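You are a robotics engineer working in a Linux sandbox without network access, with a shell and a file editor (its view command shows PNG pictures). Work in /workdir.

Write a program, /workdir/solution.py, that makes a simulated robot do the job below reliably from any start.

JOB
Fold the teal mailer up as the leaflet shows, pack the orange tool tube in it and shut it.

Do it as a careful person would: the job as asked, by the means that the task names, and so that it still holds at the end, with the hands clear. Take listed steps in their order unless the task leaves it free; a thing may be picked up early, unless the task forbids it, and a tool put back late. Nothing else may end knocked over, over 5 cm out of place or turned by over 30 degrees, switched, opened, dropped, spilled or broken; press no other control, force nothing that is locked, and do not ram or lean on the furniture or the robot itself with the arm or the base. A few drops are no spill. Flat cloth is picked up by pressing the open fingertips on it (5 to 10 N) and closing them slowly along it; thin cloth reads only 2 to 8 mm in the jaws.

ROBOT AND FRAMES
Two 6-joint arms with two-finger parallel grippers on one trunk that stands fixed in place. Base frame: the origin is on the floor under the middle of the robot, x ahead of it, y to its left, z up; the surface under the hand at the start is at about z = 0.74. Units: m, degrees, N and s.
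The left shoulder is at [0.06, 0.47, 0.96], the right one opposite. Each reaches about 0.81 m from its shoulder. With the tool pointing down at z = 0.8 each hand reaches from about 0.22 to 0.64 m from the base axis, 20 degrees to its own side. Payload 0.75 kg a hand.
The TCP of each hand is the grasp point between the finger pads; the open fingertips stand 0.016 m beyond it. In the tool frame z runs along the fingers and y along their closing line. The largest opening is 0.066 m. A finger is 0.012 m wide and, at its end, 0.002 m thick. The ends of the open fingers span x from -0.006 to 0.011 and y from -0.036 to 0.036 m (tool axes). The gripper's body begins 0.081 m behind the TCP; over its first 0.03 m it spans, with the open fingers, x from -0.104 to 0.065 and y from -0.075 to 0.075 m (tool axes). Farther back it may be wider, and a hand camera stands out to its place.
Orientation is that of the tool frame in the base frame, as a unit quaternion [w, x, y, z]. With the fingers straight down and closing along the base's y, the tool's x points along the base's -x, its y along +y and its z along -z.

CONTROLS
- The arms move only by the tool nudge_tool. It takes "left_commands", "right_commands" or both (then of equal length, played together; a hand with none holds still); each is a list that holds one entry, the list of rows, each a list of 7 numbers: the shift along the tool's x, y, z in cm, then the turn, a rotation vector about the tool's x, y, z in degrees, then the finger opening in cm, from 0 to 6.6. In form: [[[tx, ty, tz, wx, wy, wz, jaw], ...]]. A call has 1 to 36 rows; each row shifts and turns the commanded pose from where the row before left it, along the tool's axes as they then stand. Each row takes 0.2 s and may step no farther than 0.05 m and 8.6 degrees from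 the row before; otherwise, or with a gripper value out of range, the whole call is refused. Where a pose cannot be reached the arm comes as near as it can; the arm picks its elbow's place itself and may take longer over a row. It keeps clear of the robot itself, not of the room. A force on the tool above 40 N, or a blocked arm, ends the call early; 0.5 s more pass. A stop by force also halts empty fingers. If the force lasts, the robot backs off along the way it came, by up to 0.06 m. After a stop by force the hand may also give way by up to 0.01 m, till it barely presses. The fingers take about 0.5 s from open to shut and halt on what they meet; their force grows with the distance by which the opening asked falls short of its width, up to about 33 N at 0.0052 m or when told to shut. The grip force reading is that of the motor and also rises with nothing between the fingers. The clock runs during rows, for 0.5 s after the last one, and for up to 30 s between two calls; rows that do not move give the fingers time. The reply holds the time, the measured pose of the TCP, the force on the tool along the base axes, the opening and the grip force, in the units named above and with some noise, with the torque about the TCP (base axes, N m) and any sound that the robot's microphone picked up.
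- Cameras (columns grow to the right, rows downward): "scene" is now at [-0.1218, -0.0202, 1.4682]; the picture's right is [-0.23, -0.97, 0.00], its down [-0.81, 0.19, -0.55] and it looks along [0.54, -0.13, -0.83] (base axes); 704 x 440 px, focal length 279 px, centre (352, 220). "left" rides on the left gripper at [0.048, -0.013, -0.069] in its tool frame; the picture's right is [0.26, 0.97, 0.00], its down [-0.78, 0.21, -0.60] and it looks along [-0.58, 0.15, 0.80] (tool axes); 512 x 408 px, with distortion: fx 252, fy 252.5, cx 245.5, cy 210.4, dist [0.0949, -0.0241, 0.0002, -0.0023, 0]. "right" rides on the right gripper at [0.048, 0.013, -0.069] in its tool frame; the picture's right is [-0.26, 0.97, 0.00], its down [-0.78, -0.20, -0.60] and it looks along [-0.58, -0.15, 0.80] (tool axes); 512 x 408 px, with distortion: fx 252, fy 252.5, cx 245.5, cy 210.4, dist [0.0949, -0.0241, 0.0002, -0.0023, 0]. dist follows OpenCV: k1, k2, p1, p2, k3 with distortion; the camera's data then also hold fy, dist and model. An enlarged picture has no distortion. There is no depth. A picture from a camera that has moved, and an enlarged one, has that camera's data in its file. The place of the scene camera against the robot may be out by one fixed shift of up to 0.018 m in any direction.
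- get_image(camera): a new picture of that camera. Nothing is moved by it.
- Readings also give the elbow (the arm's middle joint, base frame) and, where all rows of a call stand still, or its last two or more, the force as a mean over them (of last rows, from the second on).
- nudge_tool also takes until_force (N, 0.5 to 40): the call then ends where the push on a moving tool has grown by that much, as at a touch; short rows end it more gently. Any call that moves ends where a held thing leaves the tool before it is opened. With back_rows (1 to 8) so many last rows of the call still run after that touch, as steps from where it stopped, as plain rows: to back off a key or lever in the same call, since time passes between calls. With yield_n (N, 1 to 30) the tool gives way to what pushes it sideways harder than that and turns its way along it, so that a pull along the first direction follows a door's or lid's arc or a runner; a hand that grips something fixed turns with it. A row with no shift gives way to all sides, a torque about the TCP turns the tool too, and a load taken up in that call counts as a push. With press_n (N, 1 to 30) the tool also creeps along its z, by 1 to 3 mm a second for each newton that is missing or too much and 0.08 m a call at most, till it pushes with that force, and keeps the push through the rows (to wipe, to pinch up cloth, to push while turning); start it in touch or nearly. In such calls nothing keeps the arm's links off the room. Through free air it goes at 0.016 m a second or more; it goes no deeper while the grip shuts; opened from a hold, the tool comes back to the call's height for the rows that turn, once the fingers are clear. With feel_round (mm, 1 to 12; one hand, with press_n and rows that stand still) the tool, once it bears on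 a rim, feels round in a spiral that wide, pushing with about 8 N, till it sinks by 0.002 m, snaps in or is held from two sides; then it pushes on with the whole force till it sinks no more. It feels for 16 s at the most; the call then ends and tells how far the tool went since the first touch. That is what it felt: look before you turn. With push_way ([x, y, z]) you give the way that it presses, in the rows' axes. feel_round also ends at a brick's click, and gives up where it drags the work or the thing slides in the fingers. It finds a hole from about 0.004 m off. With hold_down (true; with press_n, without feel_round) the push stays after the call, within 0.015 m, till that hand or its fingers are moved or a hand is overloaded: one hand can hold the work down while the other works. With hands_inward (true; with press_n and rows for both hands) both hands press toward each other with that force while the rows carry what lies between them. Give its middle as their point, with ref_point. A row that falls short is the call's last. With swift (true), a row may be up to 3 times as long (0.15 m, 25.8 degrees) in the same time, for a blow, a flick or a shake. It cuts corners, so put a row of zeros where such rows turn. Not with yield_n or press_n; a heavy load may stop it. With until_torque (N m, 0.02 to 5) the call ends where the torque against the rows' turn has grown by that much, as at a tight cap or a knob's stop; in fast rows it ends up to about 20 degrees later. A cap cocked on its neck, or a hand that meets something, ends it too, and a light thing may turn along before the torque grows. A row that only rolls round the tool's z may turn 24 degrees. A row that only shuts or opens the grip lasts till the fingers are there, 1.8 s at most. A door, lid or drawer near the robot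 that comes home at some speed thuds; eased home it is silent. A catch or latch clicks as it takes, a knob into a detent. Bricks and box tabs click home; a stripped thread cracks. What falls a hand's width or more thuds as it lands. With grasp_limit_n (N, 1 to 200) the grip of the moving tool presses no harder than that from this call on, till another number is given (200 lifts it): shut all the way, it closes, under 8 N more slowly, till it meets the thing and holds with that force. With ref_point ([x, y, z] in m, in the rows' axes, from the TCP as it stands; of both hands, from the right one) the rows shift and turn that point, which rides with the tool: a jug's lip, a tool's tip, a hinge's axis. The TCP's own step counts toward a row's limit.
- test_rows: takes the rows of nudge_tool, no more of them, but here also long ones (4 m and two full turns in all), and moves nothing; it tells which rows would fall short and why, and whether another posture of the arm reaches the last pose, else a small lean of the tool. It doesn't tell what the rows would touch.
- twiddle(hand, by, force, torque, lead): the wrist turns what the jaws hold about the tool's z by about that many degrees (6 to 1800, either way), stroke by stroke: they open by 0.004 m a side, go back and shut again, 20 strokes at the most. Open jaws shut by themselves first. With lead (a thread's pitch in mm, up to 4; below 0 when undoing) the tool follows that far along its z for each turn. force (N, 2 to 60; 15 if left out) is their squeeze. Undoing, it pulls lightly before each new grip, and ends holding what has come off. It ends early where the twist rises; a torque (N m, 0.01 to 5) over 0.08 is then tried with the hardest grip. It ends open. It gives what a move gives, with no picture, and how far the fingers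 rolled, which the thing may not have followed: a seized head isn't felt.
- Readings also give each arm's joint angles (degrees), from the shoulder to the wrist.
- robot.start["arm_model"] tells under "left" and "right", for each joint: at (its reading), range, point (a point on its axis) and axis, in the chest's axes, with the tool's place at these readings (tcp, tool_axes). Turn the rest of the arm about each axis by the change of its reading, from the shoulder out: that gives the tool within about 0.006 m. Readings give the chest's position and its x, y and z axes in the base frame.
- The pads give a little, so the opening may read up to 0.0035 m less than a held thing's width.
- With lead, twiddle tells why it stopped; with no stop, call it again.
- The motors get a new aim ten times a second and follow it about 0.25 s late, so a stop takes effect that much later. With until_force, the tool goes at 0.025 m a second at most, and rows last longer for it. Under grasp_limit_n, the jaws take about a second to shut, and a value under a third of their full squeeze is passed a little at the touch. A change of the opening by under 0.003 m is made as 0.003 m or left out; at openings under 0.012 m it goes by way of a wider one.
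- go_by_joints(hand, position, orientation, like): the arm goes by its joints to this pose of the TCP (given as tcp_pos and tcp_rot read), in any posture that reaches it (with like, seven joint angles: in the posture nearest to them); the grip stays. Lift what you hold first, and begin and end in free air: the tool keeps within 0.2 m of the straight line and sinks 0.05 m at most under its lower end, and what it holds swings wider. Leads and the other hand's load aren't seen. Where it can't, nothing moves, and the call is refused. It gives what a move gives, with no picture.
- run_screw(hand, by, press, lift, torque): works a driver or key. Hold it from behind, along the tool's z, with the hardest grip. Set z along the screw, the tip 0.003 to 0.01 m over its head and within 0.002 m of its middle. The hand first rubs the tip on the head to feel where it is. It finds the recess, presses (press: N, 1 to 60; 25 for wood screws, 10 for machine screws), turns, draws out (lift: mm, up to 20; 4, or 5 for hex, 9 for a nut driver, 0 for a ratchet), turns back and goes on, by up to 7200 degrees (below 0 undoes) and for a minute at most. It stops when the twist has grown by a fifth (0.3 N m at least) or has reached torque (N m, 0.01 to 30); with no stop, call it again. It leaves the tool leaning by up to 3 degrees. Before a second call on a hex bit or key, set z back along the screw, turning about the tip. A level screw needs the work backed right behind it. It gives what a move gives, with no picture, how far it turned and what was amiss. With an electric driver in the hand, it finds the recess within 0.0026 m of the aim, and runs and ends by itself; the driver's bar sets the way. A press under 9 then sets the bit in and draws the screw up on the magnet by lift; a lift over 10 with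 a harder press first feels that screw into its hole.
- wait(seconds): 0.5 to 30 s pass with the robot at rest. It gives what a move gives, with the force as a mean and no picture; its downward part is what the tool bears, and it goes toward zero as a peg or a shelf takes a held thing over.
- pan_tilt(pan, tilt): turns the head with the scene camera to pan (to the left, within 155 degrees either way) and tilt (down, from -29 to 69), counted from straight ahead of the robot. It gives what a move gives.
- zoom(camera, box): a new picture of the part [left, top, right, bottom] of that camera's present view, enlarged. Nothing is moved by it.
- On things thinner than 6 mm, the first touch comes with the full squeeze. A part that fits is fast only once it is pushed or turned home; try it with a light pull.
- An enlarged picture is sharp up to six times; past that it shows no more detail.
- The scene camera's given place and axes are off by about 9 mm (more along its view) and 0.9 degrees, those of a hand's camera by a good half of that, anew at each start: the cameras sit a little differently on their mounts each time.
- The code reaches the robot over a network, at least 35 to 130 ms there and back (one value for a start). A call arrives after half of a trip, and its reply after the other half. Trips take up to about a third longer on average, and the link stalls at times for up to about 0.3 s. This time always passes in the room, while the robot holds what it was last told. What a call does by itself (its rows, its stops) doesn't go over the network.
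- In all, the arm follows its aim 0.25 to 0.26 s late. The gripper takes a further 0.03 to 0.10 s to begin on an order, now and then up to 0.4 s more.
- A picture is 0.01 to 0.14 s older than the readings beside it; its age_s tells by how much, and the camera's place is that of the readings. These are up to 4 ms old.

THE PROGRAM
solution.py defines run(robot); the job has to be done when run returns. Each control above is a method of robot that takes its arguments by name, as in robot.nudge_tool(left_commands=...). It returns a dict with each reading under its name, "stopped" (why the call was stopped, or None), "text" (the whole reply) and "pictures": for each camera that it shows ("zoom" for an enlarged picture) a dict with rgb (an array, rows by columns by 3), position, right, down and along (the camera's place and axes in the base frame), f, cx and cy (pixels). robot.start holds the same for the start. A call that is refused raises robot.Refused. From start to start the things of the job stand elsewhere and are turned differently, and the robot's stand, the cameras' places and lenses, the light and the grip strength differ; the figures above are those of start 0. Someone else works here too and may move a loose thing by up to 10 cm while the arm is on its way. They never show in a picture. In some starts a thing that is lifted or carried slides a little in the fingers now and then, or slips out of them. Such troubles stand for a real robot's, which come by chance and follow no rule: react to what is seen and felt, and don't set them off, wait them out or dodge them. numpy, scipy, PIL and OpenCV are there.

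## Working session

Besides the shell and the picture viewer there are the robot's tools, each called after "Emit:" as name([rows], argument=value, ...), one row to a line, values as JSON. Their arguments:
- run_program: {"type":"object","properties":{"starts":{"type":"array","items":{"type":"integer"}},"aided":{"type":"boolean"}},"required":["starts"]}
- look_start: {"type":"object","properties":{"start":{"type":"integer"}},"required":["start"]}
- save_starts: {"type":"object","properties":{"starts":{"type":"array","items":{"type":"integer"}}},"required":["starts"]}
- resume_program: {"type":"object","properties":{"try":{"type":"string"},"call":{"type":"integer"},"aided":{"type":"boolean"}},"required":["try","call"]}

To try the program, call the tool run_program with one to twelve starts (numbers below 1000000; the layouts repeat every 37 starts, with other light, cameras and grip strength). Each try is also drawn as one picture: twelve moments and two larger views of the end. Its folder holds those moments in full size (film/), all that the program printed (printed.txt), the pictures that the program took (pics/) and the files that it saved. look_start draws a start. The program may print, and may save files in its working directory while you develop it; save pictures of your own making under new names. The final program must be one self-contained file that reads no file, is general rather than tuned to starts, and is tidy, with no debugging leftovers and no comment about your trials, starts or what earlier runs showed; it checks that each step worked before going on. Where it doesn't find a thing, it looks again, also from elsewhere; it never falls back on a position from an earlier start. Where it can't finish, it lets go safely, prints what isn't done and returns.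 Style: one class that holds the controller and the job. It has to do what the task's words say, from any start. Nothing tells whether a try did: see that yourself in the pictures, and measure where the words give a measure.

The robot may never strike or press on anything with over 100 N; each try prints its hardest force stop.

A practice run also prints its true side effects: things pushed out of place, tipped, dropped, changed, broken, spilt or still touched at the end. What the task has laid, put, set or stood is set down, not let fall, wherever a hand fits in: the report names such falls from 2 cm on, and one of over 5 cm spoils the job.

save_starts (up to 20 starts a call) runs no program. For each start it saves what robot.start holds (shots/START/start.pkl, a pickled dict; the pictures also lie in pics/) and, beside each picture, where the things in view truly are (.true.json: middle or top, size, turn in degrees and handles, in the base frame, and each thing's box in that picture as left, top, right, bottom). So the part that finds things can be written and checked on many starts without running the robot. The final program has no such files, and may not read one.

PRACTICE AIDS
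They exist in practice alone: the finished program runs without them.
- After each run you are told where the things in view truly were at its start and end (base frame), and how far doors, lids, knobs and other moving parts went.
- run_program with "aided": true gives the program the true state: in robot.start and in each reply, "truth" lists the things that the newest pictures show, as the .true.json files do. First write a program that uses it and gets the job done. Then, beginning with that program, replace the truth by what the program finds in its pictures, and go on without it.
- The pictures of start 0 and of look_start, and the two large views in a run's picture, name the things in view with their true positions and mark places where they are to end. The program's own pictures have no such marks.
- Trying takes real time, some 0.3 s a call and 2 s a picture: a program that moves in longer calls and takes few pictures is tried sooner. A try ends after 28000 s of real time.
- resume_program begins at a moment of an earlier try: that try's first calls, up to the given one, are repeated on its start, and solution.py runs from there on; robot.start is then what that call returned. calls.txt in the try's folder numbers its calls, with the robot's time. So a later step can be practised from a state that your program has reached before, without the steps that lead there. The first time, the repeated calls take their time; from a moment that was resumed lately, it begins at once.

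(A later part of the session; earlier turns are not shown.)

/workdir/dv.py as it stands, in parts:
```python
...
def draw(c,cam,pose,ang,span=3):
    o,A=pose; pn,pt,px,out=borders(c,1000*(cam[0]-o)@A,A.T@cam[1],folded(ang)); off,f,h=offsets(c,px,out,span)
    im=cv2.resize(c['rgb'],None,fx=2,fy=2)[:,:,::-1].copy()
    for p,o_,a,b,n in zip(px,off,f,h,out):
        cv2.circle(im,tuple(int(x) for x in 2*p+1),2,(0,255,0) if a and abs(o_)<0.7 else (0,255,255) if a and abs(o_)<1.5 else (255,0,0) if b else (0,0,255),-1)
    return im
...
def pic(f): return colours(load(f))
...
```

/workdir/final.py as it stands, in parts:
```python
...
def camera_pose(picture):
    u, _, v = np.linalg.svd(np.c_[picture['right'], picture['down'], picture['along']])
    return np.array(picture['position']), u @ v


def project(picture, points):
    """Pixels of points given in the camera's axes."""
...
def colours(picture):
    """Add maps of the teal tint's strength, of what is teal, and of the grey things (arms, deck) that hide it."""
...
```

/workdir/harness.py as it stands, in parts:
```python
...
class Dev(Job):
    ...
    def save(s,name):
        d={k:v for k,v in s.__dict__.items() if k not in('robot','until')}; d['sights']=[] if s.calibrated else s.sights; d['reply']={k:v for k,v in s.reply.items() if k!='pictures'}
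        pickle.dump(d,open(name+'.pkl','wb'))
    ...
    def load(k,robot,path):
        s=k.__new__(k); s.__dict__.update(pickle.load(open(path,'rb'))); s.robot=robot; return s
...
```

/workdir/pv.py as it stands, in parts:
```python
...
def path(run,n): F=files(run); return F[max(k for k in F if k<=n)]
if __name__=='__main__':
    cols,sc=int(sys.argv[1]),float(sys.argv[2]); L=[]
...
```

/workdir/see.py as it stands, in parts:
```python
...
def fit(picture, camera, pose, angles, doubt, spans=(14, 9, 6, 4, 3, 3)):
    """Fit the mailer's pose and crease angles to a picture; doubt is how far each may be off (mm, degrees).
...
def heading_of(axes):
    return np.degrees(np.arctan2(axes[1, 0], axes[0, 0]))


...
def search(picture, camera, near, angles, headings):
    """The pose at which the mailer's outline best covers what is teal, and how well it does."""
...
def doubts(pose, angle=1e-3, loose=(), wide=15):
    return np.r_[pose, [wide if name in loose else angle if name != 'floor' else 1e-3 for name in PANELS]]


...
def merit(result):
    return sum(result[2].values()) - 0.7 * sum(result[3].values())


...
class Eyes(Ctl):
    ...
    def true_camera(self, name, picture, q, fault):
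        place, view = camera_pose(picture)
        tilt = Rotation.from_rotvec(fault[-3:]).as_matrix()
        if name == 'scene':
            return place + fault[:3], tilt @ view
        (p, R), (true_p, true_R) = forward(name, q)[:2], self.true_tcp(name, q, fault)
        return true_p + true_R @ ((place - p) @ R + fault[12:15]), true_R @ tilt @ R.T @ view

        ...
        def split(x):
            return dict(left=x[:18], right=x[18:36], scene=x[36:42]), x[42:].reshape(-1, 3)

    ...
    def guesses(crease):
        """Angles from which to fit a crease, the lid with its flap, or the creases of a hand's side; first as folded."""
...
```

Emit:
resume_program(try="094_start33", call=616, aided=true)

```text
start 33: the program ran to its end; ended at 974 s after 36 calls; force stops 0; side effects: mailer lid is still touched; mailer flap is still touched; mailer right side is still touched; mailer right roll is still touched; picture: runs/096_start33/film.png
truly, at the start (base frame, m): teal mailer middle [0.371, 0.027, 0.742], turned -92.0 degrees; orange tool tube middle [0.539, 0.129, 0.756], turned 140.0 degrees; teal mailer inside top [0.375, 0.027, 0.743], turned -92.0 degrees; teal mailer left inner wall middle [0.376, 0.206, 0.742], turned to -0.0 degrees (shut 90.0, open 0.0); teal mailer left wall top middle [0.375, 0.177, 0.742], turned to -0.0 degrees (shut 90.0, open 0.0); teal mailer left back ear middle [0.456, 0.139, 0.742], turned to 0.0 degrees (shut 90.0, open 0.0); teal mailer left outer wall middle [0.375, 0.147, 0.742], turned to 0.0 degrees (shut 90.0, open 0.0); teal mailer left lid wing middle [0.54, 0.123, 0.741], turned to -0.0 degrees (shut 90.0, open 0.0); teal mailer left front ear middle [0.293, 0.144, 0.741], turned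 to -0.0 degrees (shut 90.0, open 0.0); teal mailer right outer wall middle [0.367, -0.093, 0.742], turned to -0.0 degrees (shut 90.0, open 0.0); teal mailer right wall top middle [0.366, -0.123, 0.742], turned to -0.0 degrees (shut 90.0, open 0.0); teal mailer right inner wall middle [0.365, -0.152, 0.742], turned to -0.0 degrees (shut 90.0, open 0.0); teal mailer right front ear middle [0.286, -0.085, 0.742], turned to -0.0 degrees (shut 90.0, open 0.0); teal mailer back wall middle [0.454, 0.025, 0.741], turned to -0.0 degrees (shut 90.0, open 0.0); teal mailer right back ear middle [0.449, -0.09, 0.741], turned to 0.0 degrees (shut 90.0, open 0.0); teal mailer front wall middle [0.288, 0.03, 0.742], turned to -0.0 degrees (shut 90.0, open 0.0)
truly, at the end (base frame, m): teal mailer middle [0.394, 0.007, 0.741], turned -96.0 degrees; teal mailer right wall top middle [0.385, -0.081, 0.794], turned to 93.3 degrees (shut 90.0, open 0.0); teal mailer right lid wing middle [0.382, -0.071, 0.795], turned to 98.3 degrees (shut 90.0, open 0.0); teal mailer tuck flap middle [0.335, 0.014, 0.811], turned to 80.4 degrees (shut 90.0, open 0.0); teal mailer right outer wall middle [0.384, -0.085, 0.768], turned to 90.5 degrees (shut 90.0, open 0.0); teal mailer right inner wall middle [0.385, -0.078, 0.768], turned to 85.9 degrees (shut 90.0, open 0.0); teal mailer lid middle [0.398, 0.007, 0.813], turned to 69.2 degrees (shut 90.0, open 0.0); teal mailer right front ear middle [0.353, -0.079, 0.767], turned to 90.0 degrees (shut 90.0, open 0.0); teal mailer front wall middle [0.338, 0.013, 0.768], turned to 89.5 degrees (shut 90.0, open 0.0); teal mailer left lid wing middle [0.399, 0.087, 0.795], turned to 98.2 degrees (shut 90.0, open 0.0); teal mailer left wall top middle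 [0.404, 0.097, 0.794], turned to 93.4 degrees (shut 90.0, open 0.0); teal mailer back wall middle [0.45, 0.001, 0.768], turned to 91.2 degrees (shut 90.0, open 0.0); teal mailer left front ear middle [0.372, 0.1, 0.767], turned to 89.5 degrees (shut 90.0, open 0.0); teal mailer left inner wall middle [0.403, 0.093, 0.768], turned to 85.9 degrees (shut 90.0, open 0.0); teal mailer left outer wall middle [0.404, 0.1, 0.768], turned to 89.5 degrees (shut 90.0, open 0.0); red hose plug middle [0.334, -0.419, 0.747], turned 0.0 degrees
truly, parts that move: teal mailer left inner wall turns from 90 (shut) to 0 (open) degrees: -0 at the start, -0 to 85.9 on the way, 85.9 at the end; teal mailer left wall top turns from 90 (shut) to 0 (open) degrees: -0 at the start, -0 to 93.6 on the way, 93.4 at the end; teal mailer left back ear turns from 90 (shut) to 0 (open) degrees: 0 at the start, 0 to 0 on the way, 0 at the end; teal mailer left outer wall turns from 90 (shut) to 0 (open) degrees: 0 at the start, 0 to 89.5 on the way, 89.5 at the end; teal mailer left lid wing turns from 90 (shut) to 0 (open) degrees: -0 at the start, -0 to 98.3 on the way, 98.2 at the end; teal mailer left front ear turns from 90 (shut) to 0 (open) degrees: -0 at the start, -0 to 89.5 on the way, 89.5 at the end; teal mailer right outer wall turns from 90 (shut) to 0 (open) degrees: -0 at the start, -0 to 90.5 on the way, 90.5 at the end; teal mailer right wall top turns from 90 (shut) to 0 (open) degrees: -0 at the start, -0 to 93.4 on the way, 93.3 at the end
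until 651
{'slide the mailer': 4}
```

```bash
cd /workdir && cat > sl.sh <<'E'
#!/bin/bash
sed -E 's/#[0-9]+ [0-9]+s //; s/\b[lr](fe|be|o|i|t|w)=[0-9()?-]* //g; s/[fb]w=[0-9()?]* //g' "$@" | cut -c1-200
E
chmod +x sl.sh; ./sl.sh runs/096_start33/log.txt; python3 - <<'E'
import glob
from PIL import Image
F=sorted(glob.glob('runs/096_start33/pics/*zoom.png'))[-9:-1]
M=Image.new('RGB',(4*470,2*294))
for i,f in enumerate(F): M.paste(Image.open(f).convert('RGB').resize((470,294)),(i%4*470,i//4*294))
M.save('m.png')
E
```

```text
tube 384.0 5.0 93.0 93.2 true 373 9 92 z16 t0
STEP shut the lid 
look 387 5 1 sh0.92 n288 M[-8  5 -1] 1 t0 | t=5(1) rw=98
look 387 5 1 sh0.93 n290 M[-8  5 -1] 1 t0 | t=5(1) rw=98
look 387 5 1 sh0.93 n290 M[-8  5 -1] 1 t0 | t=5(1) rw=98
grip 1.8 | | M[-8  5  0] 1 t0 lerr[-1 -2  5]
tuck  | t=111 | M[-8  5  0] 1 t0 lerr[-4 -2 -7]
bent  | t=60 | M[-8  5  0] 1 t0
f 43.6 -9.3 190.9 43.9 43.8 7.0 -6.1 1.2 | t=60 | M[-8  5  0] 1 t0
f 32.4 -8.2 180.5 47.9 48.2 4.9 -6.9 1.2 | l=4 t=71 | M[-8  5  0] 1 t0
f 30.6 -8.5 172.3 47.9 48.1 2.2 -2.0 3.8 | l=3 t=82 | M[-8  5  0] 1 t0 lerr[3 1 7]
f 33.9 -10.1 166.7 40.0 40.2 -0.3 4.3 15.5 | t=93 | M[-8  5  0] 1 t0 lerr[ 6  0 11]
f 27.0 -10.0 165.9 35.3 34.6 3.3 0.7 15.9 | l=6 t=88 | M[-7  5  0] 1 t0 lerr[ 6  0 18]
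f 15.1 -10.6 164.1 36.7 36.6 -1.2 10.5 27.6 | l=12 t=83 | M[-7  5  0] -0 t0 lerr[ 8 -1 27]
f -16.4 -13.5 119.5 41.4 40.6 0.5 -1.3 5.2 | l=45 t=75 | M[7 2 0] -7 t0 lerr[-11  -4  -3]
f -24.5 -6.7 81.5 41.4 41.2 -4.8 2.0 4.5 | l=69 t=80 | M[7 2 0] -7 t0 lerr[ -9   3 -26]
tilted 41.4 | l=69 t=80 | M[7 2 0] -7 t0 lerr[ -9   3 -26]
```

View /workdir/m.png

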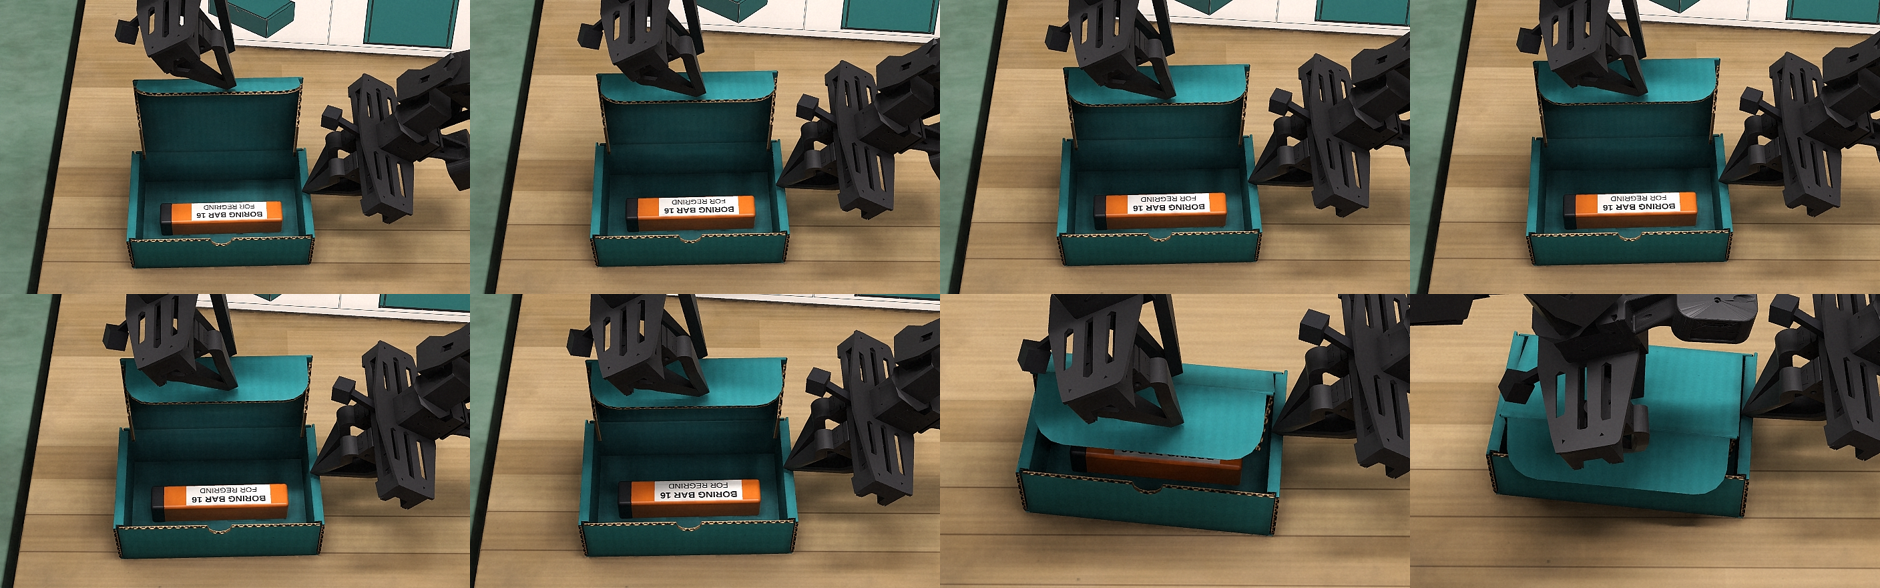

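```bash
cd /workdir && for r in 094_start57 092_start160 092_start174; do echo == $r; grep -n -A9 -E "STEP fold the (left|right) side" runs/$r/log.txt | grep -E "STEP|pry|pried|look" | head -14 | sed -E 's/\b[lr](fe|be)=[0-9()?-]* //g; s/[fb]w=[0-9()?]* //g' | cut -c1-170; done; echo; grep -A8 "STEP raise the front wall" runs/094_start35/log.txt | cut -c1-170 | head -22
```

```text
== 094_start57
155:#397 633s STEP fold the left side 
156-#400 642s look 389 4 2 sh0.90 n273 M[-2  4 -1] 0 t0 | rbe=92
157-#404 647s look 390 5 2 sh0.87 n249 M[-2  5 -1] 1 t0 | rbe=92
158-#409 655s pry 0.9 -4.1 | | M[-1  0  0] 1 t0
159-#411 659s pried  | li=15 lt=37 | M[-1  0  0] 1 t0
160-#414 663s look 392 -0 2 sh0.83 n242 M[-3  5 -1] 1 t0 | lt=0(14) rbe=92
161-#419 675s look 392 0 2 sh0.90 n357 M[-2  5 -1] 1 t0 | lt=10? li=8(-1) rbe=92?
163:#420 675s STEP fold the left side 
164-#423 682s look 392 0 2 sh0.89 n267 M[-2  5 -1] 1 t0 | lt=10? li=8? rbe=92
165-#427 686s look 393 1 2 sh0.87 n247 M[-3  5 -1] 1 t0 | lt=10? li=8? rbe=92
166-#432 695s pry 0.9 -11.6 | li=4 lt=22 | M[-3  5  0] 1 t0 lerr[ -2 -10   4]
167-#434 700s pried  | li=8 lo=19 lt=31 | M[-3  5  0] 1 t0 lerr[-3  0 -2]
168-#437 704s look 393 1 2 sh0.89 n257 M[-3  5 -1] 1 t0 | lo=2(5) lt=13(16) li=9(1) rbe=92
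186:#477 757s STEP fold the right side 
== 092_start160
171:#445 699s STEP fold the left side 
172-#448 705s look 387 -1 0 sh0.90 n276 M[0 4 0] 1 t0 | rbe=91
173-#452 710s look 389 2 0 sh0.89 n256 M[ 0  3 -1] 1 t0 | rbe=91
174-#457 721s pry 1.9 -2.5 | | M[1 0 0] 1 t0
175-#459 725s pried  | li=15 lt=38 | M[ 1 -1  0] 1 t0
176-#462 729s look 390 -2 1 sh0.87 n252 M[ 0  3 -1] 0 t0 | lt=13 li=15(-1) rbe=91
194:#502 782s STEP fold the right side 
195-#505 792s look 389 -2 0 sh0.92 n275 M[ 0  3 -1] 1 t0 | lo=89 lt=92(86) li=87(93) rbe=91
196-#509 796s look 390 -4 0 sh0.89 n254 M[ 0  4 -1] 1 t0 | lo=89 lt=92(86) li=87(93) rbe=91
197-#514 806s pry 1.9 -4.5 | li=93 lo=90 lt=86 | M[1 9 0] -0 t0
198-#516 811s pried  | li=93 lo=90 lt=86 ri=15 ro=7 rt=18 | M[ 1 16  0] -0 t0 lerr[0 5 1] rerr[ 0 -4 -2]
199-#519 814s look 392 9 -0 sh0.89 n250 M[-1  3 -1] 0 t0 | lo=89 lt=92(86) li=87(93) rbe=90
200-#524 826s look 392 8 -0 sh0.92 n324 M[ 0  3 -1] 0 t0 | lo=89 lt=92(86) li=87? rbe=91
202:#525 826s STEP fold the right side 
== 092_start174
166:#428 642s STEP fold the left side 
167-#431 651s look 395 1 2 sh0.80 n216 M[ 1 -1 -1] 0 t0 | rbe=92
168-#435 655s look 396 2 2 sh0.78 n193 M[ 1  0 -1] 0 t0 | rbe=92
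169-#440 663s pry 0.5 -1.7 | | M[ 1 -1  0] 0 t0
170-#442 667s pried  | lt=11 | M[ 1 -2  0] 0 t0
171-#445 671s look 397 1 2 sh0.80 n205 M[ 0 -1 -1] -0 t0 | lt=9(11) li=6(0) rbe=92
189:#485 722s STEP fold the right side 
190-#488 732s look 396 0 2 sh0.84 n251 M[1 0 0] 0 t0 | lo=90 lt=92(94) li=87 rbe=92
191-#492 736s look 396 0 2 sh0.82 n233 M[ 1  0 -1] 0 t0 | lo=90 lt=92(94) li=87 rbe=91
192-#497 746s pry 2.2 -0.6 | li=86 lo=90 lt=94 | M[ 2 -1  0] 0 t0
193-#499 750s pried  | li=86 lo=90 lt=94 ri=15 rt=38 | M[ 2 -1  0] 0 t0
194-#502 754s look 397 -0 2 sh0.84 n251 M[ 1 -1 -1] 0 t0 | lo=90 lt=92(94) li=87 rt=10(14) ri=7(1)

#180 271s STEP raise the front wall 
#183 279s look 421 -0 -0 sh0.89 n164 M[-3 -3  1] 0 t0 | bw=86 lbe=-12 rbe=-18(-16)
#187 283s look 422 1 -0 sh0.85 n171 M[-3 -3 -1] 0 t0 | bw=86 lbe=-12 rbe=-18(-16)
#192 294s pry 1.3 -6.8 | bw=86 lbe=-13 rbe=-16 | M[-1 -7  0] 2 t0 lerr[-2 -5  2]
#194 297s pried  | bw=85 lbe=-13 lfe=34 rbe=-16 | M[  1 -10   0] 3 t0 lerr[-3 -2 -1] rerr[ 2 -4  1]
#197 302s look 426 -6 3 sh0.85 n190 M[-3 -3 -1] -0 t0 | bw=85 lfe=9(12) lbe=-11(-13) rbe=-18(-16)
#200 308s look 426 -6 3 sh0.86 n235 M[-3 -2 -1] -0 t0 | bw=85? lfe=9? lbe=-11(-13) rbe=-18?
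#201 308s tube 486.0 353.0 -140.0 115.0 true 485 345 -141 z13 t0
#201 308s STEP slide the mailer 
--
#217 334s STEP raise the front wall 
#220 342s look 422 -2 0 sh0.88 n163 M[-3 -2  1] -0 t0 | bw=85 lfe=8(12) lbe=-11 rbe=-18(-16)
#224 346s look 423 -0 0 sh0.86 n174 M[-3 -3  0] -0 t0 | bw=85 lfe=8(12) lbe=-11(-13) rbe=-18(-16)
#229 357s pry 1.5 -6.2 | bw=85 lbe=-13 lfe=13 rbe=-16 | M[-3 -4  0] 1 t0 lerr[-2 -5  2]
#231 360s pried  | bw=85 lbe=-13 lfe=47 rbe=-16 | M[-2 -5  0] 1 t0 lerr[-3 -4 -1]
#234 364s look 425 -3 2 sh0.84 n177 M[-4 -2 -1] -1 t0 | bw=85 lfe=14(21) lbe=-11 rbe=-18(-16)
#238 374s under 92.5 93.0 2.2 | bw=85 lbe=-13 lfe=34 rbe=-16 | M[-4 -2  0] -1 t0 lerr[2 4 0]
#240 377s up 89.2 92.8 15.5 | bw=85 fw=25 lbe=-13 lfe=30 rbe=-16 | M[-2 -3  1] -1 t0 lerr[ -3   4 -10] rerr[ 2 -3  1]
#243 381s in 97.9 79.5 3.0 | bw=85 fw=12 lbe=-13 lfe=28 rbe=-16 | M[-2 -3  0] 0 t0 lerr[ 0  3 -3] rerr[ 2 -3  1]
```

```bash
cd /workdir && grep -n pan_tilt runs/093_start32/calls.txt | head; awk '$1>175 && $1<470 && ($4=="zoom"||$4=="get_image"){printf "%s(%s) ",$1,$2}' runs/093_start32/calls.txt
```

```text
3:3 4.1 s pan_tilt
224:224 382.3 s pan_tilt
229:229 384.3 s pan_tilt
231:231 385.7 s pan_tilt
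236:236 387.8 s pan_tilt
178(301.3) 181(307.7) 182(308.9) 185(314.1) 189(318.1) 197(333.5) 216(371.2) 221(380.5) 222(380.6) 223(380.9) 225(382.4) 226(382.5) 227(382.6) 228(383.0) 230(384.4) 232(385.8) 233(385.9) 234(386.0) 235(386.4) 237(387.9) 242(398.6) 243(399.6) 244(399.9) 245(401.5) 246(402.8) 250(413.4) 255(420.8) 257(422.7) 261(428.1) 262(428.3) 265(436.3) 269(440.3) 285(470.2) 286(470.9) 289(476.3) 293(480.4) 309(508.4) 310(509.0) 313(516.6) 317(520.6) 334(552.2) 335(552.8) 338(558.2) 342(562.2) 358(590.8) 359(591.2) 362(598.8) 366(602.8) 376(626.2) 377(626.7) 380(635.1) 384(639.1) 392(654.5) 397(665.8) 398(666.5) 401(671.8) 405(675.9) 413(691.5) 418(702.7) 419(703.6) 422(708.8) 426(712.8) 434(728.6) 439(740.1) 440(740.9) 443(746.0) 447(750.1) 455(765.9) 
```

```bash
cd /workdir && python3 pv.py 4 0.67 093_start32:197,216,221,222,243,384,392,397,413,418,434,455
```

```text
(no output)
```

View /workdir/m.png

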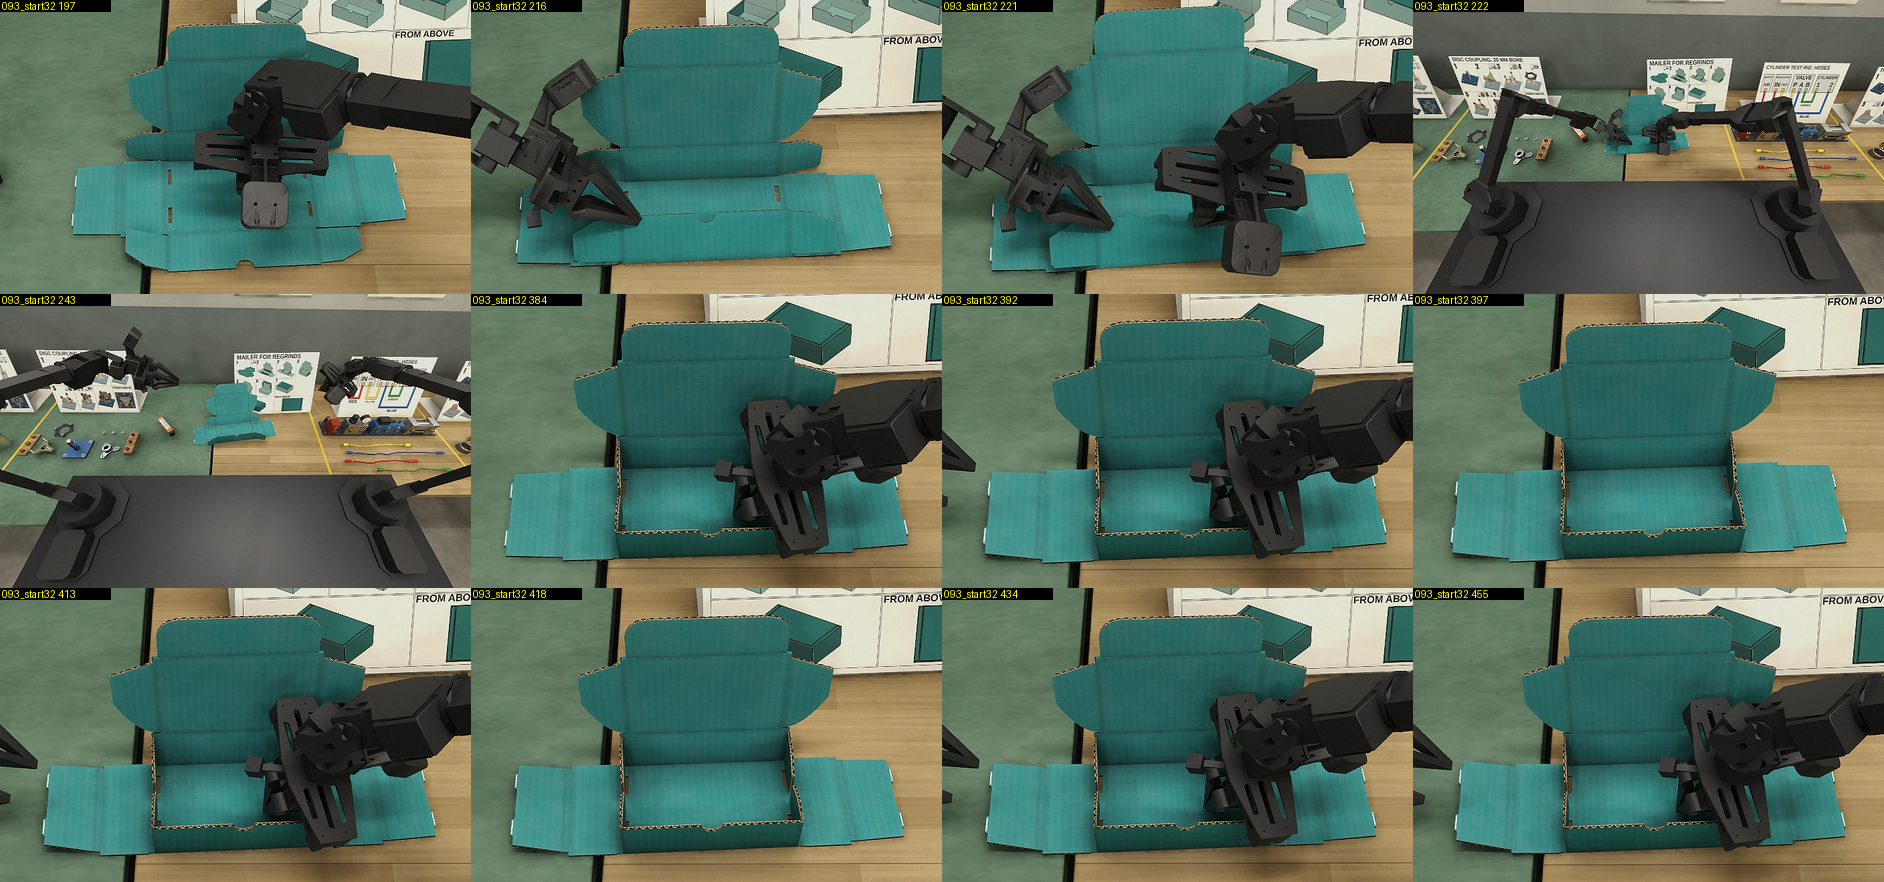

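```bash
cd /workdir && sed -n 1,200p see.py | sed -n '60,200p'; cat dv.py | head -60
```

```text
    frames = {None: (np.eye(3), np.zeros(3), None, None)}
    for name, (parent, at, axis, _) in PANELS.items():
        R, t = frames[parent][:2]
        at, axis = np.r_[at, 0.], np.r_[axis, 0.]
        fold = turn(axis, angles[name])
        frames[name] = R @ fold, t + R @ (at - fold @ at), R @ axis, t + R @ at
    R, t, axes, points = (np.array([frames[name][k] for name in PANELS]) for k in range(4))
    return R, t + 1.5 * Z, axes, points + 1.5 * Z


def carried_by(name):
    return {name} | carried_by(PANELS[name][0]) if name else set()


CHAIN = np.array([[crease in carried_by(name) for crease in PANELS] for name in PANELS])


def camera_pose(picture):
    u, _, v = np.linalg.svd(np.c_[picture['right'], picture['down'], picture['along']])
    return np.array(picture['position']), u @ v


def project(picture, points):
    """Pixels of points given in the camera's axes."""
    depth = np.maximum(points[..., 2], 1e-6)
    x, y = points[..., 0] / depth, points[..., 1] / depth
    if 'dist' in picture:
        k1, k2, p1, p2, k3 = picture['dist']
        r = np.minimum(x * x + y * y, 2.2)
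        gain = 1 + r * (k1 + r * (k2 + r * k3))
        x, y = x * gain + 2 * p1 * x * y + p2 * (r + 2 * x * x), y * gain + p1 * (r + 2 * y * y) + 2 * p2 * x * y
    return np.stack([picture['cx'] + picture['f'] * x, picture['cy'] + picture.get('fy', picture['f']) * y], -1) - 0.5


def sample(image, pixels, beyond=0):
    return map_coordinates(image, [pixels[..., 1], pixels[..., 0]], order=1, cval=beyond)


def colours(picture):
    """Add maps of the teal tint's strength, of what is teal, and of the grey things (arms, deck) that hide it."""
    rgb = cv2.GaussianBlur(picture['rgb'].astype('f4'), (0, 0), 0.6)
    high, low = rgb.max(2), rgb.min(2)
    red, green, blue = cv2.split(rgb)
    tint = np.maximum(green - red - np.maximum(green - blue, 0) * np.clip((high - 55) / 30, 0, 1), 0)      # deep shade is short of blue
    grey = cv2.morphologyEx(((high - low < 0.2 * high + 5) & (high < 150)).astype('u1'), cv2.MORPH_OPEN, np.ones((5, 5)))
    return dict(picture, tint=tint, teal=np.clip((tint / (high + 10) - 0.2) / 0.15, 0, 1), grey=grey.astype('f4'))


def cast(frames, eye, rays):
    """How far along each ray (in ray lengths) the card is met first, and whether that is on a teal face."""
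    R, t = frames[:2]
    room = (PLANES[..., 3] - np.einsum('pkj,pij,pi->pk', PLANES[..., :3], R, eye - t)).astype('f4')[..., None]
    rate = np.einsum('pkj,pij->pki', PLANES[..., :3], R).astype('f4') @ rays.T.astype('f4') + np.float32(1e-9)
    reach = room / rate
    entry = np.where(rate < 0, reach, 0)
    first = entry.max(1)
    first[(first >= np.where(rate > 0, reach, 9).min(1)) | (first <= 0)] = 9
    panel, index = first.argmin(0), np.arange(len(rays))
    depth = first[panel, index]
    return depth, (depth < 9) & ~CUT[panel, entry[panel, :, index].argmax(1)]


def borders(picture, eye, view, frames):
    """The points of the card's rims at which teal is seen to end: panel, place, pixel, and the way out of the teal."""
    panel = RIMS[:, 0].astype(int)
    R = frames[0][panel]
    points, ways = np.einsum('nij,nj->ni', R, RIMS[:, 1:4]) + frames[1][panel], np.einsum('nij,nj->ni', R, RIMS[:, 4:])
    rays = points - eye
    across = np.cross(rays, ways)
    across *= ((rays @ view[:, 2]) / picture['f'] / (np.linalg.norm(across, axis=1) + 1e-9))[:, None]
    pixels = project(picture, rays @ view)
    keep = np.flatnonzero((rays @ view[:, 2] > 30) & (pixels > 4).all(1) & (pixels < np.array(picture['rgb'].shape[1::-1]) - 5).all(1))
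    (near, teal), (other_near, other) = (cast(frames, eye, rays[keep] + k * across[keep]) for k in (-0.3, 0.3))
    edge = (teal != other) & (np.minimum(near, other_near) > 1 - 4 / np.linalg.norm(rays[keep], axis=1))
    keep, across = keep[edge], across[keep[edge]] * np.where(teal[edge], 1, -1)[:, None]
    wide = cast(frames, eye, rays[keep] - 2.5 * across)[1] & ~cast(frames, eye, rays[keep] + 2.5 * across)[1]
    keep, across = keep[wide], across[wide]
    tangent = project(picture, (rays[keep] + ways[keep]) @ view) - pixels[keep]
    out = tangent[:, ::-1] * [1, -1] / np.linalg.norm(tangent, axis=1)[:, None]
    out *= np.sign(((project(picture, (rays[keep] + across) @ view) - pixels[keep]) * out).sum(1))[:, None]
    return panel[keep], points[keep], pixels[keep], out


def offsets(picture, pixels, out, span):
    """How far out from each pixel the teal does end, whether such an end was found, and whether the place is hidden."""
    steps = np.arange(-span - 3, span + 3.1, 0.5)
    line = pixels[:, None] + out[:, None] * steps[:, None]
    teal, tint, index = sample(picture['teal'], line, np.nan), sample(picture['tint'], line), np.arange(len(pixels))
    drop = np.nan_to_num(teal[:, 3:-9] - teal[:, 9:-3])
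    best = (drop * np.exp(-0.5 * (steps[6:-6] / span) ** 2)).argmax(1)
    window = tint[index[:, None], best[:, None] + np.arange(13)]
    level = window[:, :2].mean(1) + 1e-3
    window = np.minimum.accumulate(np.minimum(window / level[:, None], 1), axis=1)
    offset = steps[best] - 0.25 + 0.5 * window.sum(1)
    hidden = sample(picture['grey'], pixels + out * (offset[:, None] + 4)) > 0.3
    found = (drop[index, best] > 0.6) & ~hidden
    return offset, found, hidden | (sample(picture['grey'], pixels - 3 * out) > 0.3)


def fit(picture, camera, pose, angles, doubt, spans=(14, 9, 6, 4, 3, 3)):
    """Fit the mailer's pose and crease angles to a picture; doubt is how far each may be off (mm, degrees).

    Gives the pose, the angles, per panel the counts of border points met and missed, and the fit's covariance."""
    (origin, axes), angles, moved = pose, dict(angles), np.zeros(len(doubt))
    for span in spans:
        eye, view, frames = 1000 * (camera[0] - origin) @ axes, axes.T @ camera[1], folded(angles)
        panel, points, pixels, out = borders(picture, eye, view, frames)
        offset, found, hidden = offsets(picture, pixels, out, span)
        slope = np.stack([((project(picture, (points + 0.1 * a - eye) @ view) - pixels) * out).sum(1) * 10 for a in np.eye(3)], 1)
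        swing = np.einsum('npi,ni->np', np.cross(frames[2], points[:, None] - frames[3]), slope) * CHAIN[panel]
        J = np.c_[slope, np.radians(np.c_[np.cross(points, slope), swing])]
        step = np.zeros(len(doubt))
        for _ in range(4):
            weight = 0.5 * found / (1 + ((offset - J @ step) / max(0.6, span / 4)) ** 2)
            stiffness = J.T @ (J * weight[:, None]) + np.diag(doubt ** -2.)
            step = np.linalg.solve(stiffness, J.T @ (weight * offset) - moved / doubt ** 2)
        moved += step
        origin, axes = origin + axes @ step[:3] / 1000, axes @ turn(step[3:6], 1)
        angles = {name: angles[name] + change for name, change in zip(PANELS, step[6:])}
    met = found & (np.abs(offset - J @ step) < 1.5)
    counts = [dict(zip(PANELS, np.bincount(panel, kind, len(PANELS)))) for kind in (met, ~met & ~hidden)]
    return (origin, axes), angles, *counts, np.linalg.inv(stiffness)


def corners(angles):
    """The corners of each panel in the mailer's frame."""
    R, t = folded(angles)[:2]
    return [np.array(outline) @ R[i, :, :2].T + t[i] for i, (*_, outline) in enumerate(PANELS.values())]


def block(low, high):
    return np.array([[x, y, z] for x in (low[0], high[0]) for y in (low[1], high[1]) for z in (low[2], high[2])])


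def heading_of(axes):
    return np.degrees(np.arctan2(axes[1, 0], axes[0, 0]))


CELL = 0.003
GRID = np.dstack(np.broadcast_arrays(np.arange(0, 0.85, CELL)[:, None], np.arange(-0.55, 0.6, CELL), TABLE))

from see import *
import json,glob,time,pickle
from dev import load
np.set_printoptions(precision=2,suppress=True,linewidth=200)
FLAT=dict.fromkeys(PANELS,0.)
ab=lambda k:''.join(w[0] for w in k.split())
def doubt(pose,ang=1e-3,**k): return np.r_[pose,[k.get(ab(n),ang) for n in PANELS]]
def draw(c,cam,pose,ang,span=3):
    o,A=pose; pn,pt,px,out=borders(c,1000*(cam[0]-o)@A,A.T@cam[1],folded(ang)); off,f,h=offsets(c,px,out,span)
    im=cv2.resize(c['rgb'],None,fx=2,fy=2)[:,:,::-1].copy()
    for p,o_,a,b,n in zip(px,off,f,h,out):
        cv2.circle(im,tuple(int(x) for x in 2*p+1),2,(0,255,0) if a and abs(o_)<0.7 else (0,255,255) if a and abs(o_)<1.5 else (255,0,0) if b else (0,0,255),-1)
    return im
def show(a): return ' '.join(f'{ab(k)}={v:.0f}' for k,v in a.items() if abs(v)>0.5)
def pic(f): return colours(load(f))
def ang(base=FLAT,**k): return {n:float(k.get(ab(n),base[n])) for n in PANELS}
def relcam(cam,p,true):
    """camera such that the fitted pose p becomes the true one"""
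    R=true[1]@p[1].T; return true[0]+R@(cam[0]-p[0]),R@cam[1]
```

```bash
cd /workdir && sed -n 200,232p see.py; cat > t90.py <<'E'
from dv import *
import pv,sys
from harness import Dev
def state(run,n):
    c=max(int(f.split('/c')[-1][:-4]) for f in glob.glob(f'runs/{run}/c*.pkl') if int(f.split('/c')[-1][:-4])<=n)
    return Dev.load(None,f'runs/{run}/c{c}.pkl')
if __name__=='__main__':
  ims=[]
  s32=[l for l in open('runs/094_start32/log.txt') if 'STEP fold the left side' in l][0]; n32=int(s32.split()[0][1:])
  for run,n,st in (('093_start32',392,('094_start32',n32)),('093_start32',413,('094_start32',n32)),('093_start32',434,('094_start32',n32)),('093_start32',455,('094_start32',n32)),('094_start57',414,('094_start57',414)),('092_start160',462,('092_start160',462))):
    s=state(*st); c=pic(pv.path(run,n)); cam=s.true_camera('scene',c,None,s.fault['scene'])
    pose=search(c,cam,s.origin,s.angles,heading_of(s.axes)+np.arange(-10,11,5))[0]
    D=doubts([8,8,.3,.2,.2,2.5],3,set(s.guesses('left')[0])); pose=fit(c,cam,pose,s.angles,D)[0]
    print(run,n)
    for g in ((0,0,0),(0,15,15),(0,14,0),(0,22,0),(4,16,0)):
        r=fit(c,cam,pose,{**s.angles,'left outer':g[0],'left top':g[1],'left inner':g[2]},D,(12,7,4,3))
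        print('  ',g,[round(r[1]['left '+k]) for k in('outer','top','inner')],round(merit(r),1),[(r[2]['left '+k],r[3]['left '+k]) for k in ('outer','inner')].__repr__().replace('np.float64',''))
        if g==(0,14,0): ims.append(draw(c,cam,r[0],r[1])[400:880,:500])
  cv2.imwrite('m.png',np.vstack([np.hstack(ims[:3]),np.hstack(ims[3:6])]))
E
OMP_NUM_THREADS=1 python3 t90.py
```

```text
def from_above(picture, camera, image, beyond=0):
    """A map of the picture, laid out on the grid of the table top."""
    return sample(image.astype('f4'), project(picture, (GRID - camera[0]) @ camera[1]), beyond)


def cover(votes, camera, near, solids, headings):
    """The pose on the table at which convex solids, each given with the index of its map, cover the most votes.

    Also gives the mean of each map under its solids."""
    best = -np.inf, None, 0
    for heading in headings:
        axes = turn(Z, heading)
        rays = [(kind, near + points @ axes.T / 1000 - camera[0]) for kind, points in solids]
        shadows = [(kind, (camera[0] + r * (TABLE - camera[0][2]) / r[:, 2:] - near)[:, 1::-1] / CELL)
                   for kind, r in sorted(rays, key=lambda solid: -np.linalg.norm(solid[1].mean(0)))]
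        half = int(max(np.abs(shadow).max() for _, shadow in shadows)) + 2
        shape = np.zeros((2 * half + 1, 2 * half + 1), 'u1')
        for kind, shadow in shadows:
            cv2.fillConvexPoly(shape, cv2.convexHull((16 * (shadow + half)).astype('i4')), kind + 1, shift=4)
        masks = np.array([shape == kind + 1 for kind in range(len(votes))], 'f4')
        scores = np.array([cv2.filter2D(vote, -1, mask, borderType=cv2.BORDER_CONSTANT) for vote, mask in zip(votes, masks)])
        cell = np.unravel_index(scores.sum(0).argmax(), GRID.shape[:2])
        if scores.sum(0)[cell] > best[0]:
            best = scores.sum(0)[cell], (GRID[cell], axes), scores[:, cell[0], cell[1]] / masks.sum((1, 2))
    return best[1:]


def search(picture, camera, near, angles, headings):
    """The pose at which the mailer's outline best covers what is teal, and how well it does."""
    vote = from_above(picture, camera, 2 * picture['teal'] - 1 + picture['grey'])
    for _ in range(1 + (max(angles.values()) > 30)):      # what stands up looks different from place to place
093_start32 392
   (0, 0, 0) [-2, 0, 0] 180.0 [((7.0), (2.0)), ((0.0), (7.0))]
   (0, 15, 15) [-2, 15, 15] 177.9 [((7.0), (2.0)), ((0.0), (10.0))]
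   (0, 14, 0) [-2, 14, 0] 184.9 [((7.0), (2.0)), ((0.0), (0.0))]
   (0, 22, 0) [-2, 22, 0] 182.8 [((7.0), (2.0)), ((0.0), (3.0))]
   (4, 16, 0) [-2, 16, 0] 184.9 [((7.0), (2.0)), ((0.0), (0.0))]
093_start32 413
   (0, 0, 0) [-3, 0, 0] 180.8 [((7.0), (2.0)), ((0.0), (12.0))]
   (0, 15, 15) [-3, 15, 15] 186.4 [((7.0), (2.0)), ((0.0), (4.0))]
   (0, 14, 0) [-3, 14, 0] 189.2 [((7.0), (2.0)), ((0.0), (0.0))]
   (0, 22, 0) [-3, 22, 0] 189.2 [((7.0), (2.0)), ((0.0), (0.0))]
   (4, 16, 0) [-3, 16, 0] 189.2 [((7.0), (2.0)), ((0.0), (0.0))]
093_start32 434
   (0, 0, 0) [-2, 0, 0] 184.5 [((6.0), (3.0)), ((0.0), (11.0))]
   (0, 15, 15) [-2, 15, 15] 188.7 [((6.0), (3.0)), ((0.0), (5.0))]
   (0, 14, 0) [-2, 14, 0] 192.2 [((6.0), (3.0)), ((0.0), (0.0))]
   (0, 22, 0) [-2, 22, 0] 189.4 [((6.0), (3.0)), ((0.0), (4.0))]
   (4, 16, 0) [-2, 16, 0] 192.2 [((6.0), (3.0)), ((0.0), (0.0))]
093_start32 455
   (0, 0, 0) [1, 0, 0] 180.5 [((8.0), (3.0)), ((0.0), (9.0))]
   (0, 15, 15) [2, 17, 15] 170.8 [((6.0), (5.0)), ((0.0), (16.0))]
   (0, 14, 0) [1, 14, 0] 186.8 [((8.0), (3.0)), ((0.0), (0.0))]
   (0, 22, 0) [1, 22, 0] 186.8 [((8.0), (3.0)), ((0.0), (0.0))]
   (4, 16, 0) [2, 18, 0] 184.4 [((7.0), (4.0)), ((0.0), (0.0))]
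094_start57 414
   (0, 0, 0) [-2, 0, 0] 219.0 [((21.0), (3.0)), ((0.0), (14.0))]
   (0, 15, 15) [-2, 15, 15] 228.8 [((21.0), (3.0)), ((0.0), (0.0))]
   (0, 14, 0) [-2, 14, 0] 227.1 [((21.0), (3.0)), ((0.0), (0.0))]
   (0, 22, 0) [-2, 22, 0] 228.8 [((21.0), (3.0)), ((0.0), (0.0))]
   (4, 16, 0) [-2, 16, 0] 227.1 [((21.0), (3.0)), ((0.0), (0.0))]
092_start160 462
   (0, 0, 0) [-2, -1, 0] 224.0 [((21.0), (3.0)), ((0.0), (17.0))]
   (0, 15, 15) [-2, 14, 15] 231.4 [((21.0), (3.0)), ((0.0), (4.0))]
   (0, 14, 0) [-2, 13, 0] 235.9 [((21.0), (3.0)), ((0.0), (0.0))]
   (0, 22, 0) [-2, 21, 0] 233.5 [((21.0), (3.0)), ((0.0), (0.0))]
   (4, 16, 0) [-2, 15, 0] 235.2 [((21.0), (3.0)), ((0.0), (0.0))]
```

View /workdir/m.png

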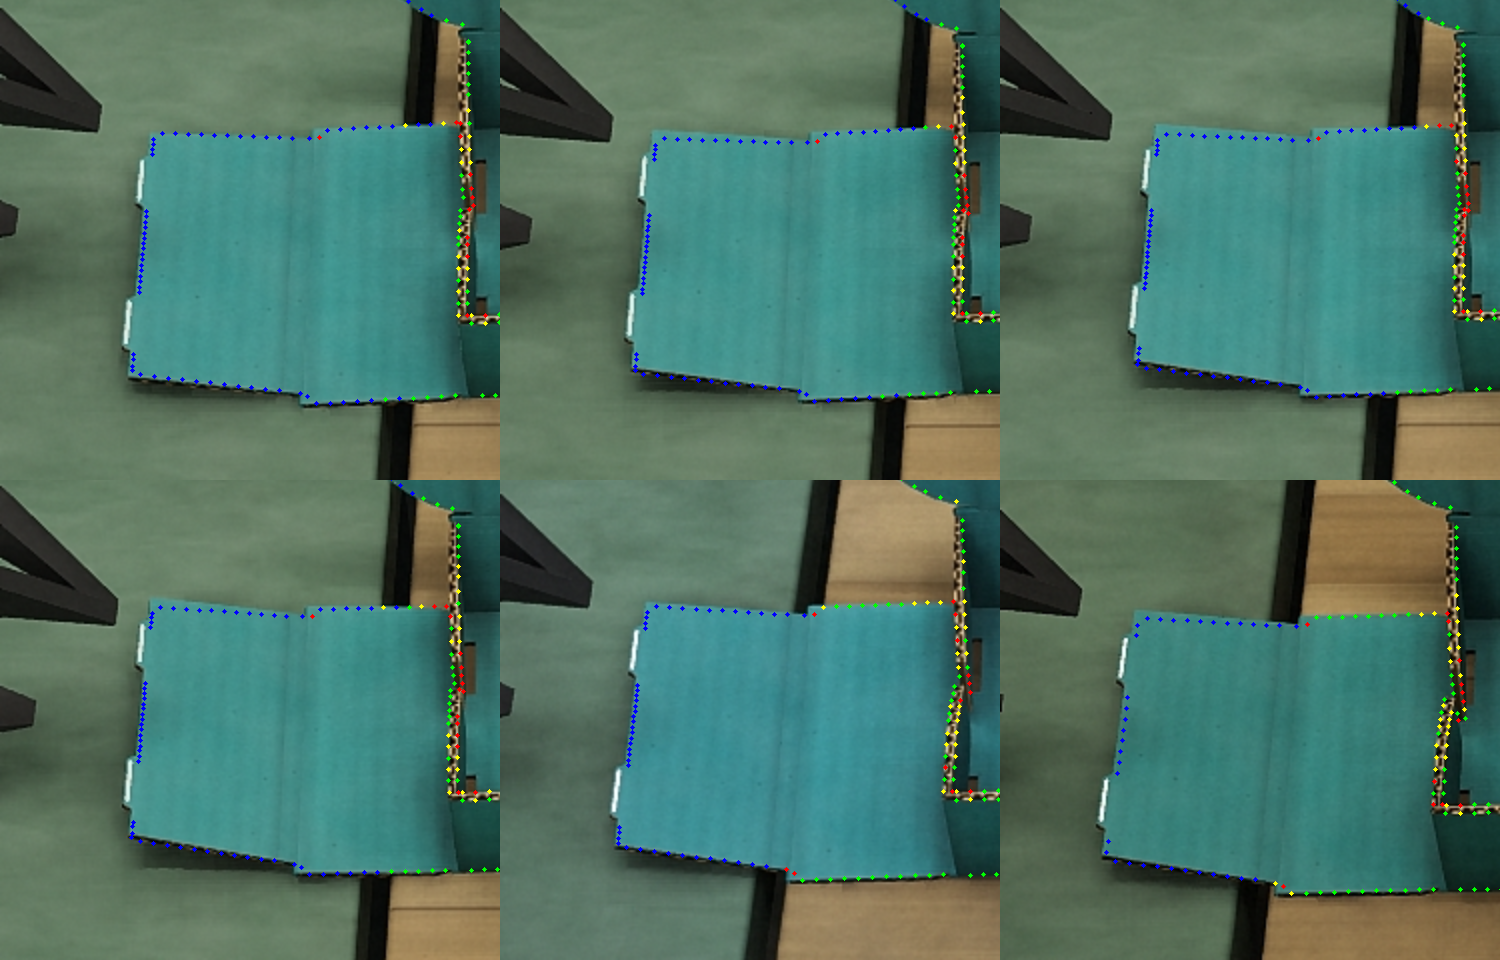

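```bash
cd /workdir && cat > t91.py <<'E'
from dv import *
rows=[]
for f in sorted(glob.glob('shots/*/pics/*scene.png')):
    p=load(f); c=colours(p); rgb=cv2.GaussianBlur(p['rgb'].astype('f4'),(0,0),.6); cam=camera_pose(p)
    def at(x,y,z):
        P=np.array([[a,b,z] for a in x for b in y]); px=project(p,(P-cam[0])@cam[1]); ok=(px>0).all(1)&(px<[703,439]).all(1); px=px[ok].round().astype(int)
        v=rgb[px[:,1],px[:,0]]; return v,c['grey'][px[:,1],px[:,0]]
    m,g=at(np.arange(.25,.55,.01),np.arange(.34,.42,.01),.74); d,_=at(np.arange(.02,.15,.01),np.arange(-.2,.2,.01),.83)
    if not len(m): continue
    m=np.median(m,0); d=np.median(d,0)
    G=c['grey']>0; v=rgb[G]; h=v.max(1); e=(v[:,1]-v[:,0])/(h+10); dark=h<85
    rows.append((*m,*d,g.mean(),(m[1]-m[0])/(m.max()+10),(m[1]-(m[0]+m[2])/2)/(m.max()+10),(d[1]-d[0])/(d.max()+10),(d[1]-(d[0]+d[2])/2)/(d.max()+10)))
R=np.array(rows); print(len(R))
for n,col in zip('mr mg mb dr dg db matgrey mat_g-r mat_gx deck_g-r deck_gx'.split(),R.T): print(n,np.percentile(col,[0,5,25,50,75,95,100]))
E
OMP_NUM_THREADS=1 python3 t91.py; ls *.pkl; cat t69.py | head -40
```

```text
80
mr [ 89.27  96.64 105.82 111.38 123.36 142.43 154.  ]
mg [112.44 122.77 130.93 138.45 150.78 168.05 184.35]
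mb [ 89.36  99.82 106.96 117.34 127.44 145.28 149.53]
dr [ 75.31  77.74  86.62  93.02  99.59 118.61 125.04]
dg [ 73.17  78.79  86.08  91.64  99.81 112.24 121.85]
db [ 71.18  80.99  87.27  92.25 101.43 114.96 119.75]
matgrey [0.   0.   0.2  0.81 1.   1.   1.  ]
mat_g-r [0.09 0.13 0.16 0.18 0.2  0.23 0.26]
mat_gx [0.12 0.14 0.16 0.17 0.17 0.18 0.2 ]
deck_g-r [-0.11 -0.06 -0.02 -0.    0.01  0.06  0.08]
deck_gx [-0.04 -0.04 -0.02 -0.01  0.    0.01  0.02]
cal.pkl
cal2.pkl
cal3.pkl
cal4.pkl
cam18.pkl
cand.pkl
tds.pkl
tds2.pkl
tev_new.pkl
tev_old.pkl
views.pkl
from harness import *
import sys
mu,muf,x=map(float,sys.argv[1:4])
s=mocked(x=x,y=0,yaw=0,mu=mu,k=2.4,tube=(0.47,0.4,0),foot=x+0.29); r=s.robot; m=r.m
s.only=('tipped','dragged','both','handed','pressed','alone')
tw=s.tip_wall
def tip(h):
    tw(h)
    for g in r.G['right']: m.geom_friction[g,0]=muf
s.tip_wall=tip
try: s.fold_wall(sys.argv[4])
except RuntimeError as e: print('ERR',e)
s.look(); print('END',s.origin.round(3),round(heading_of(s.axes)),s.stands)
```

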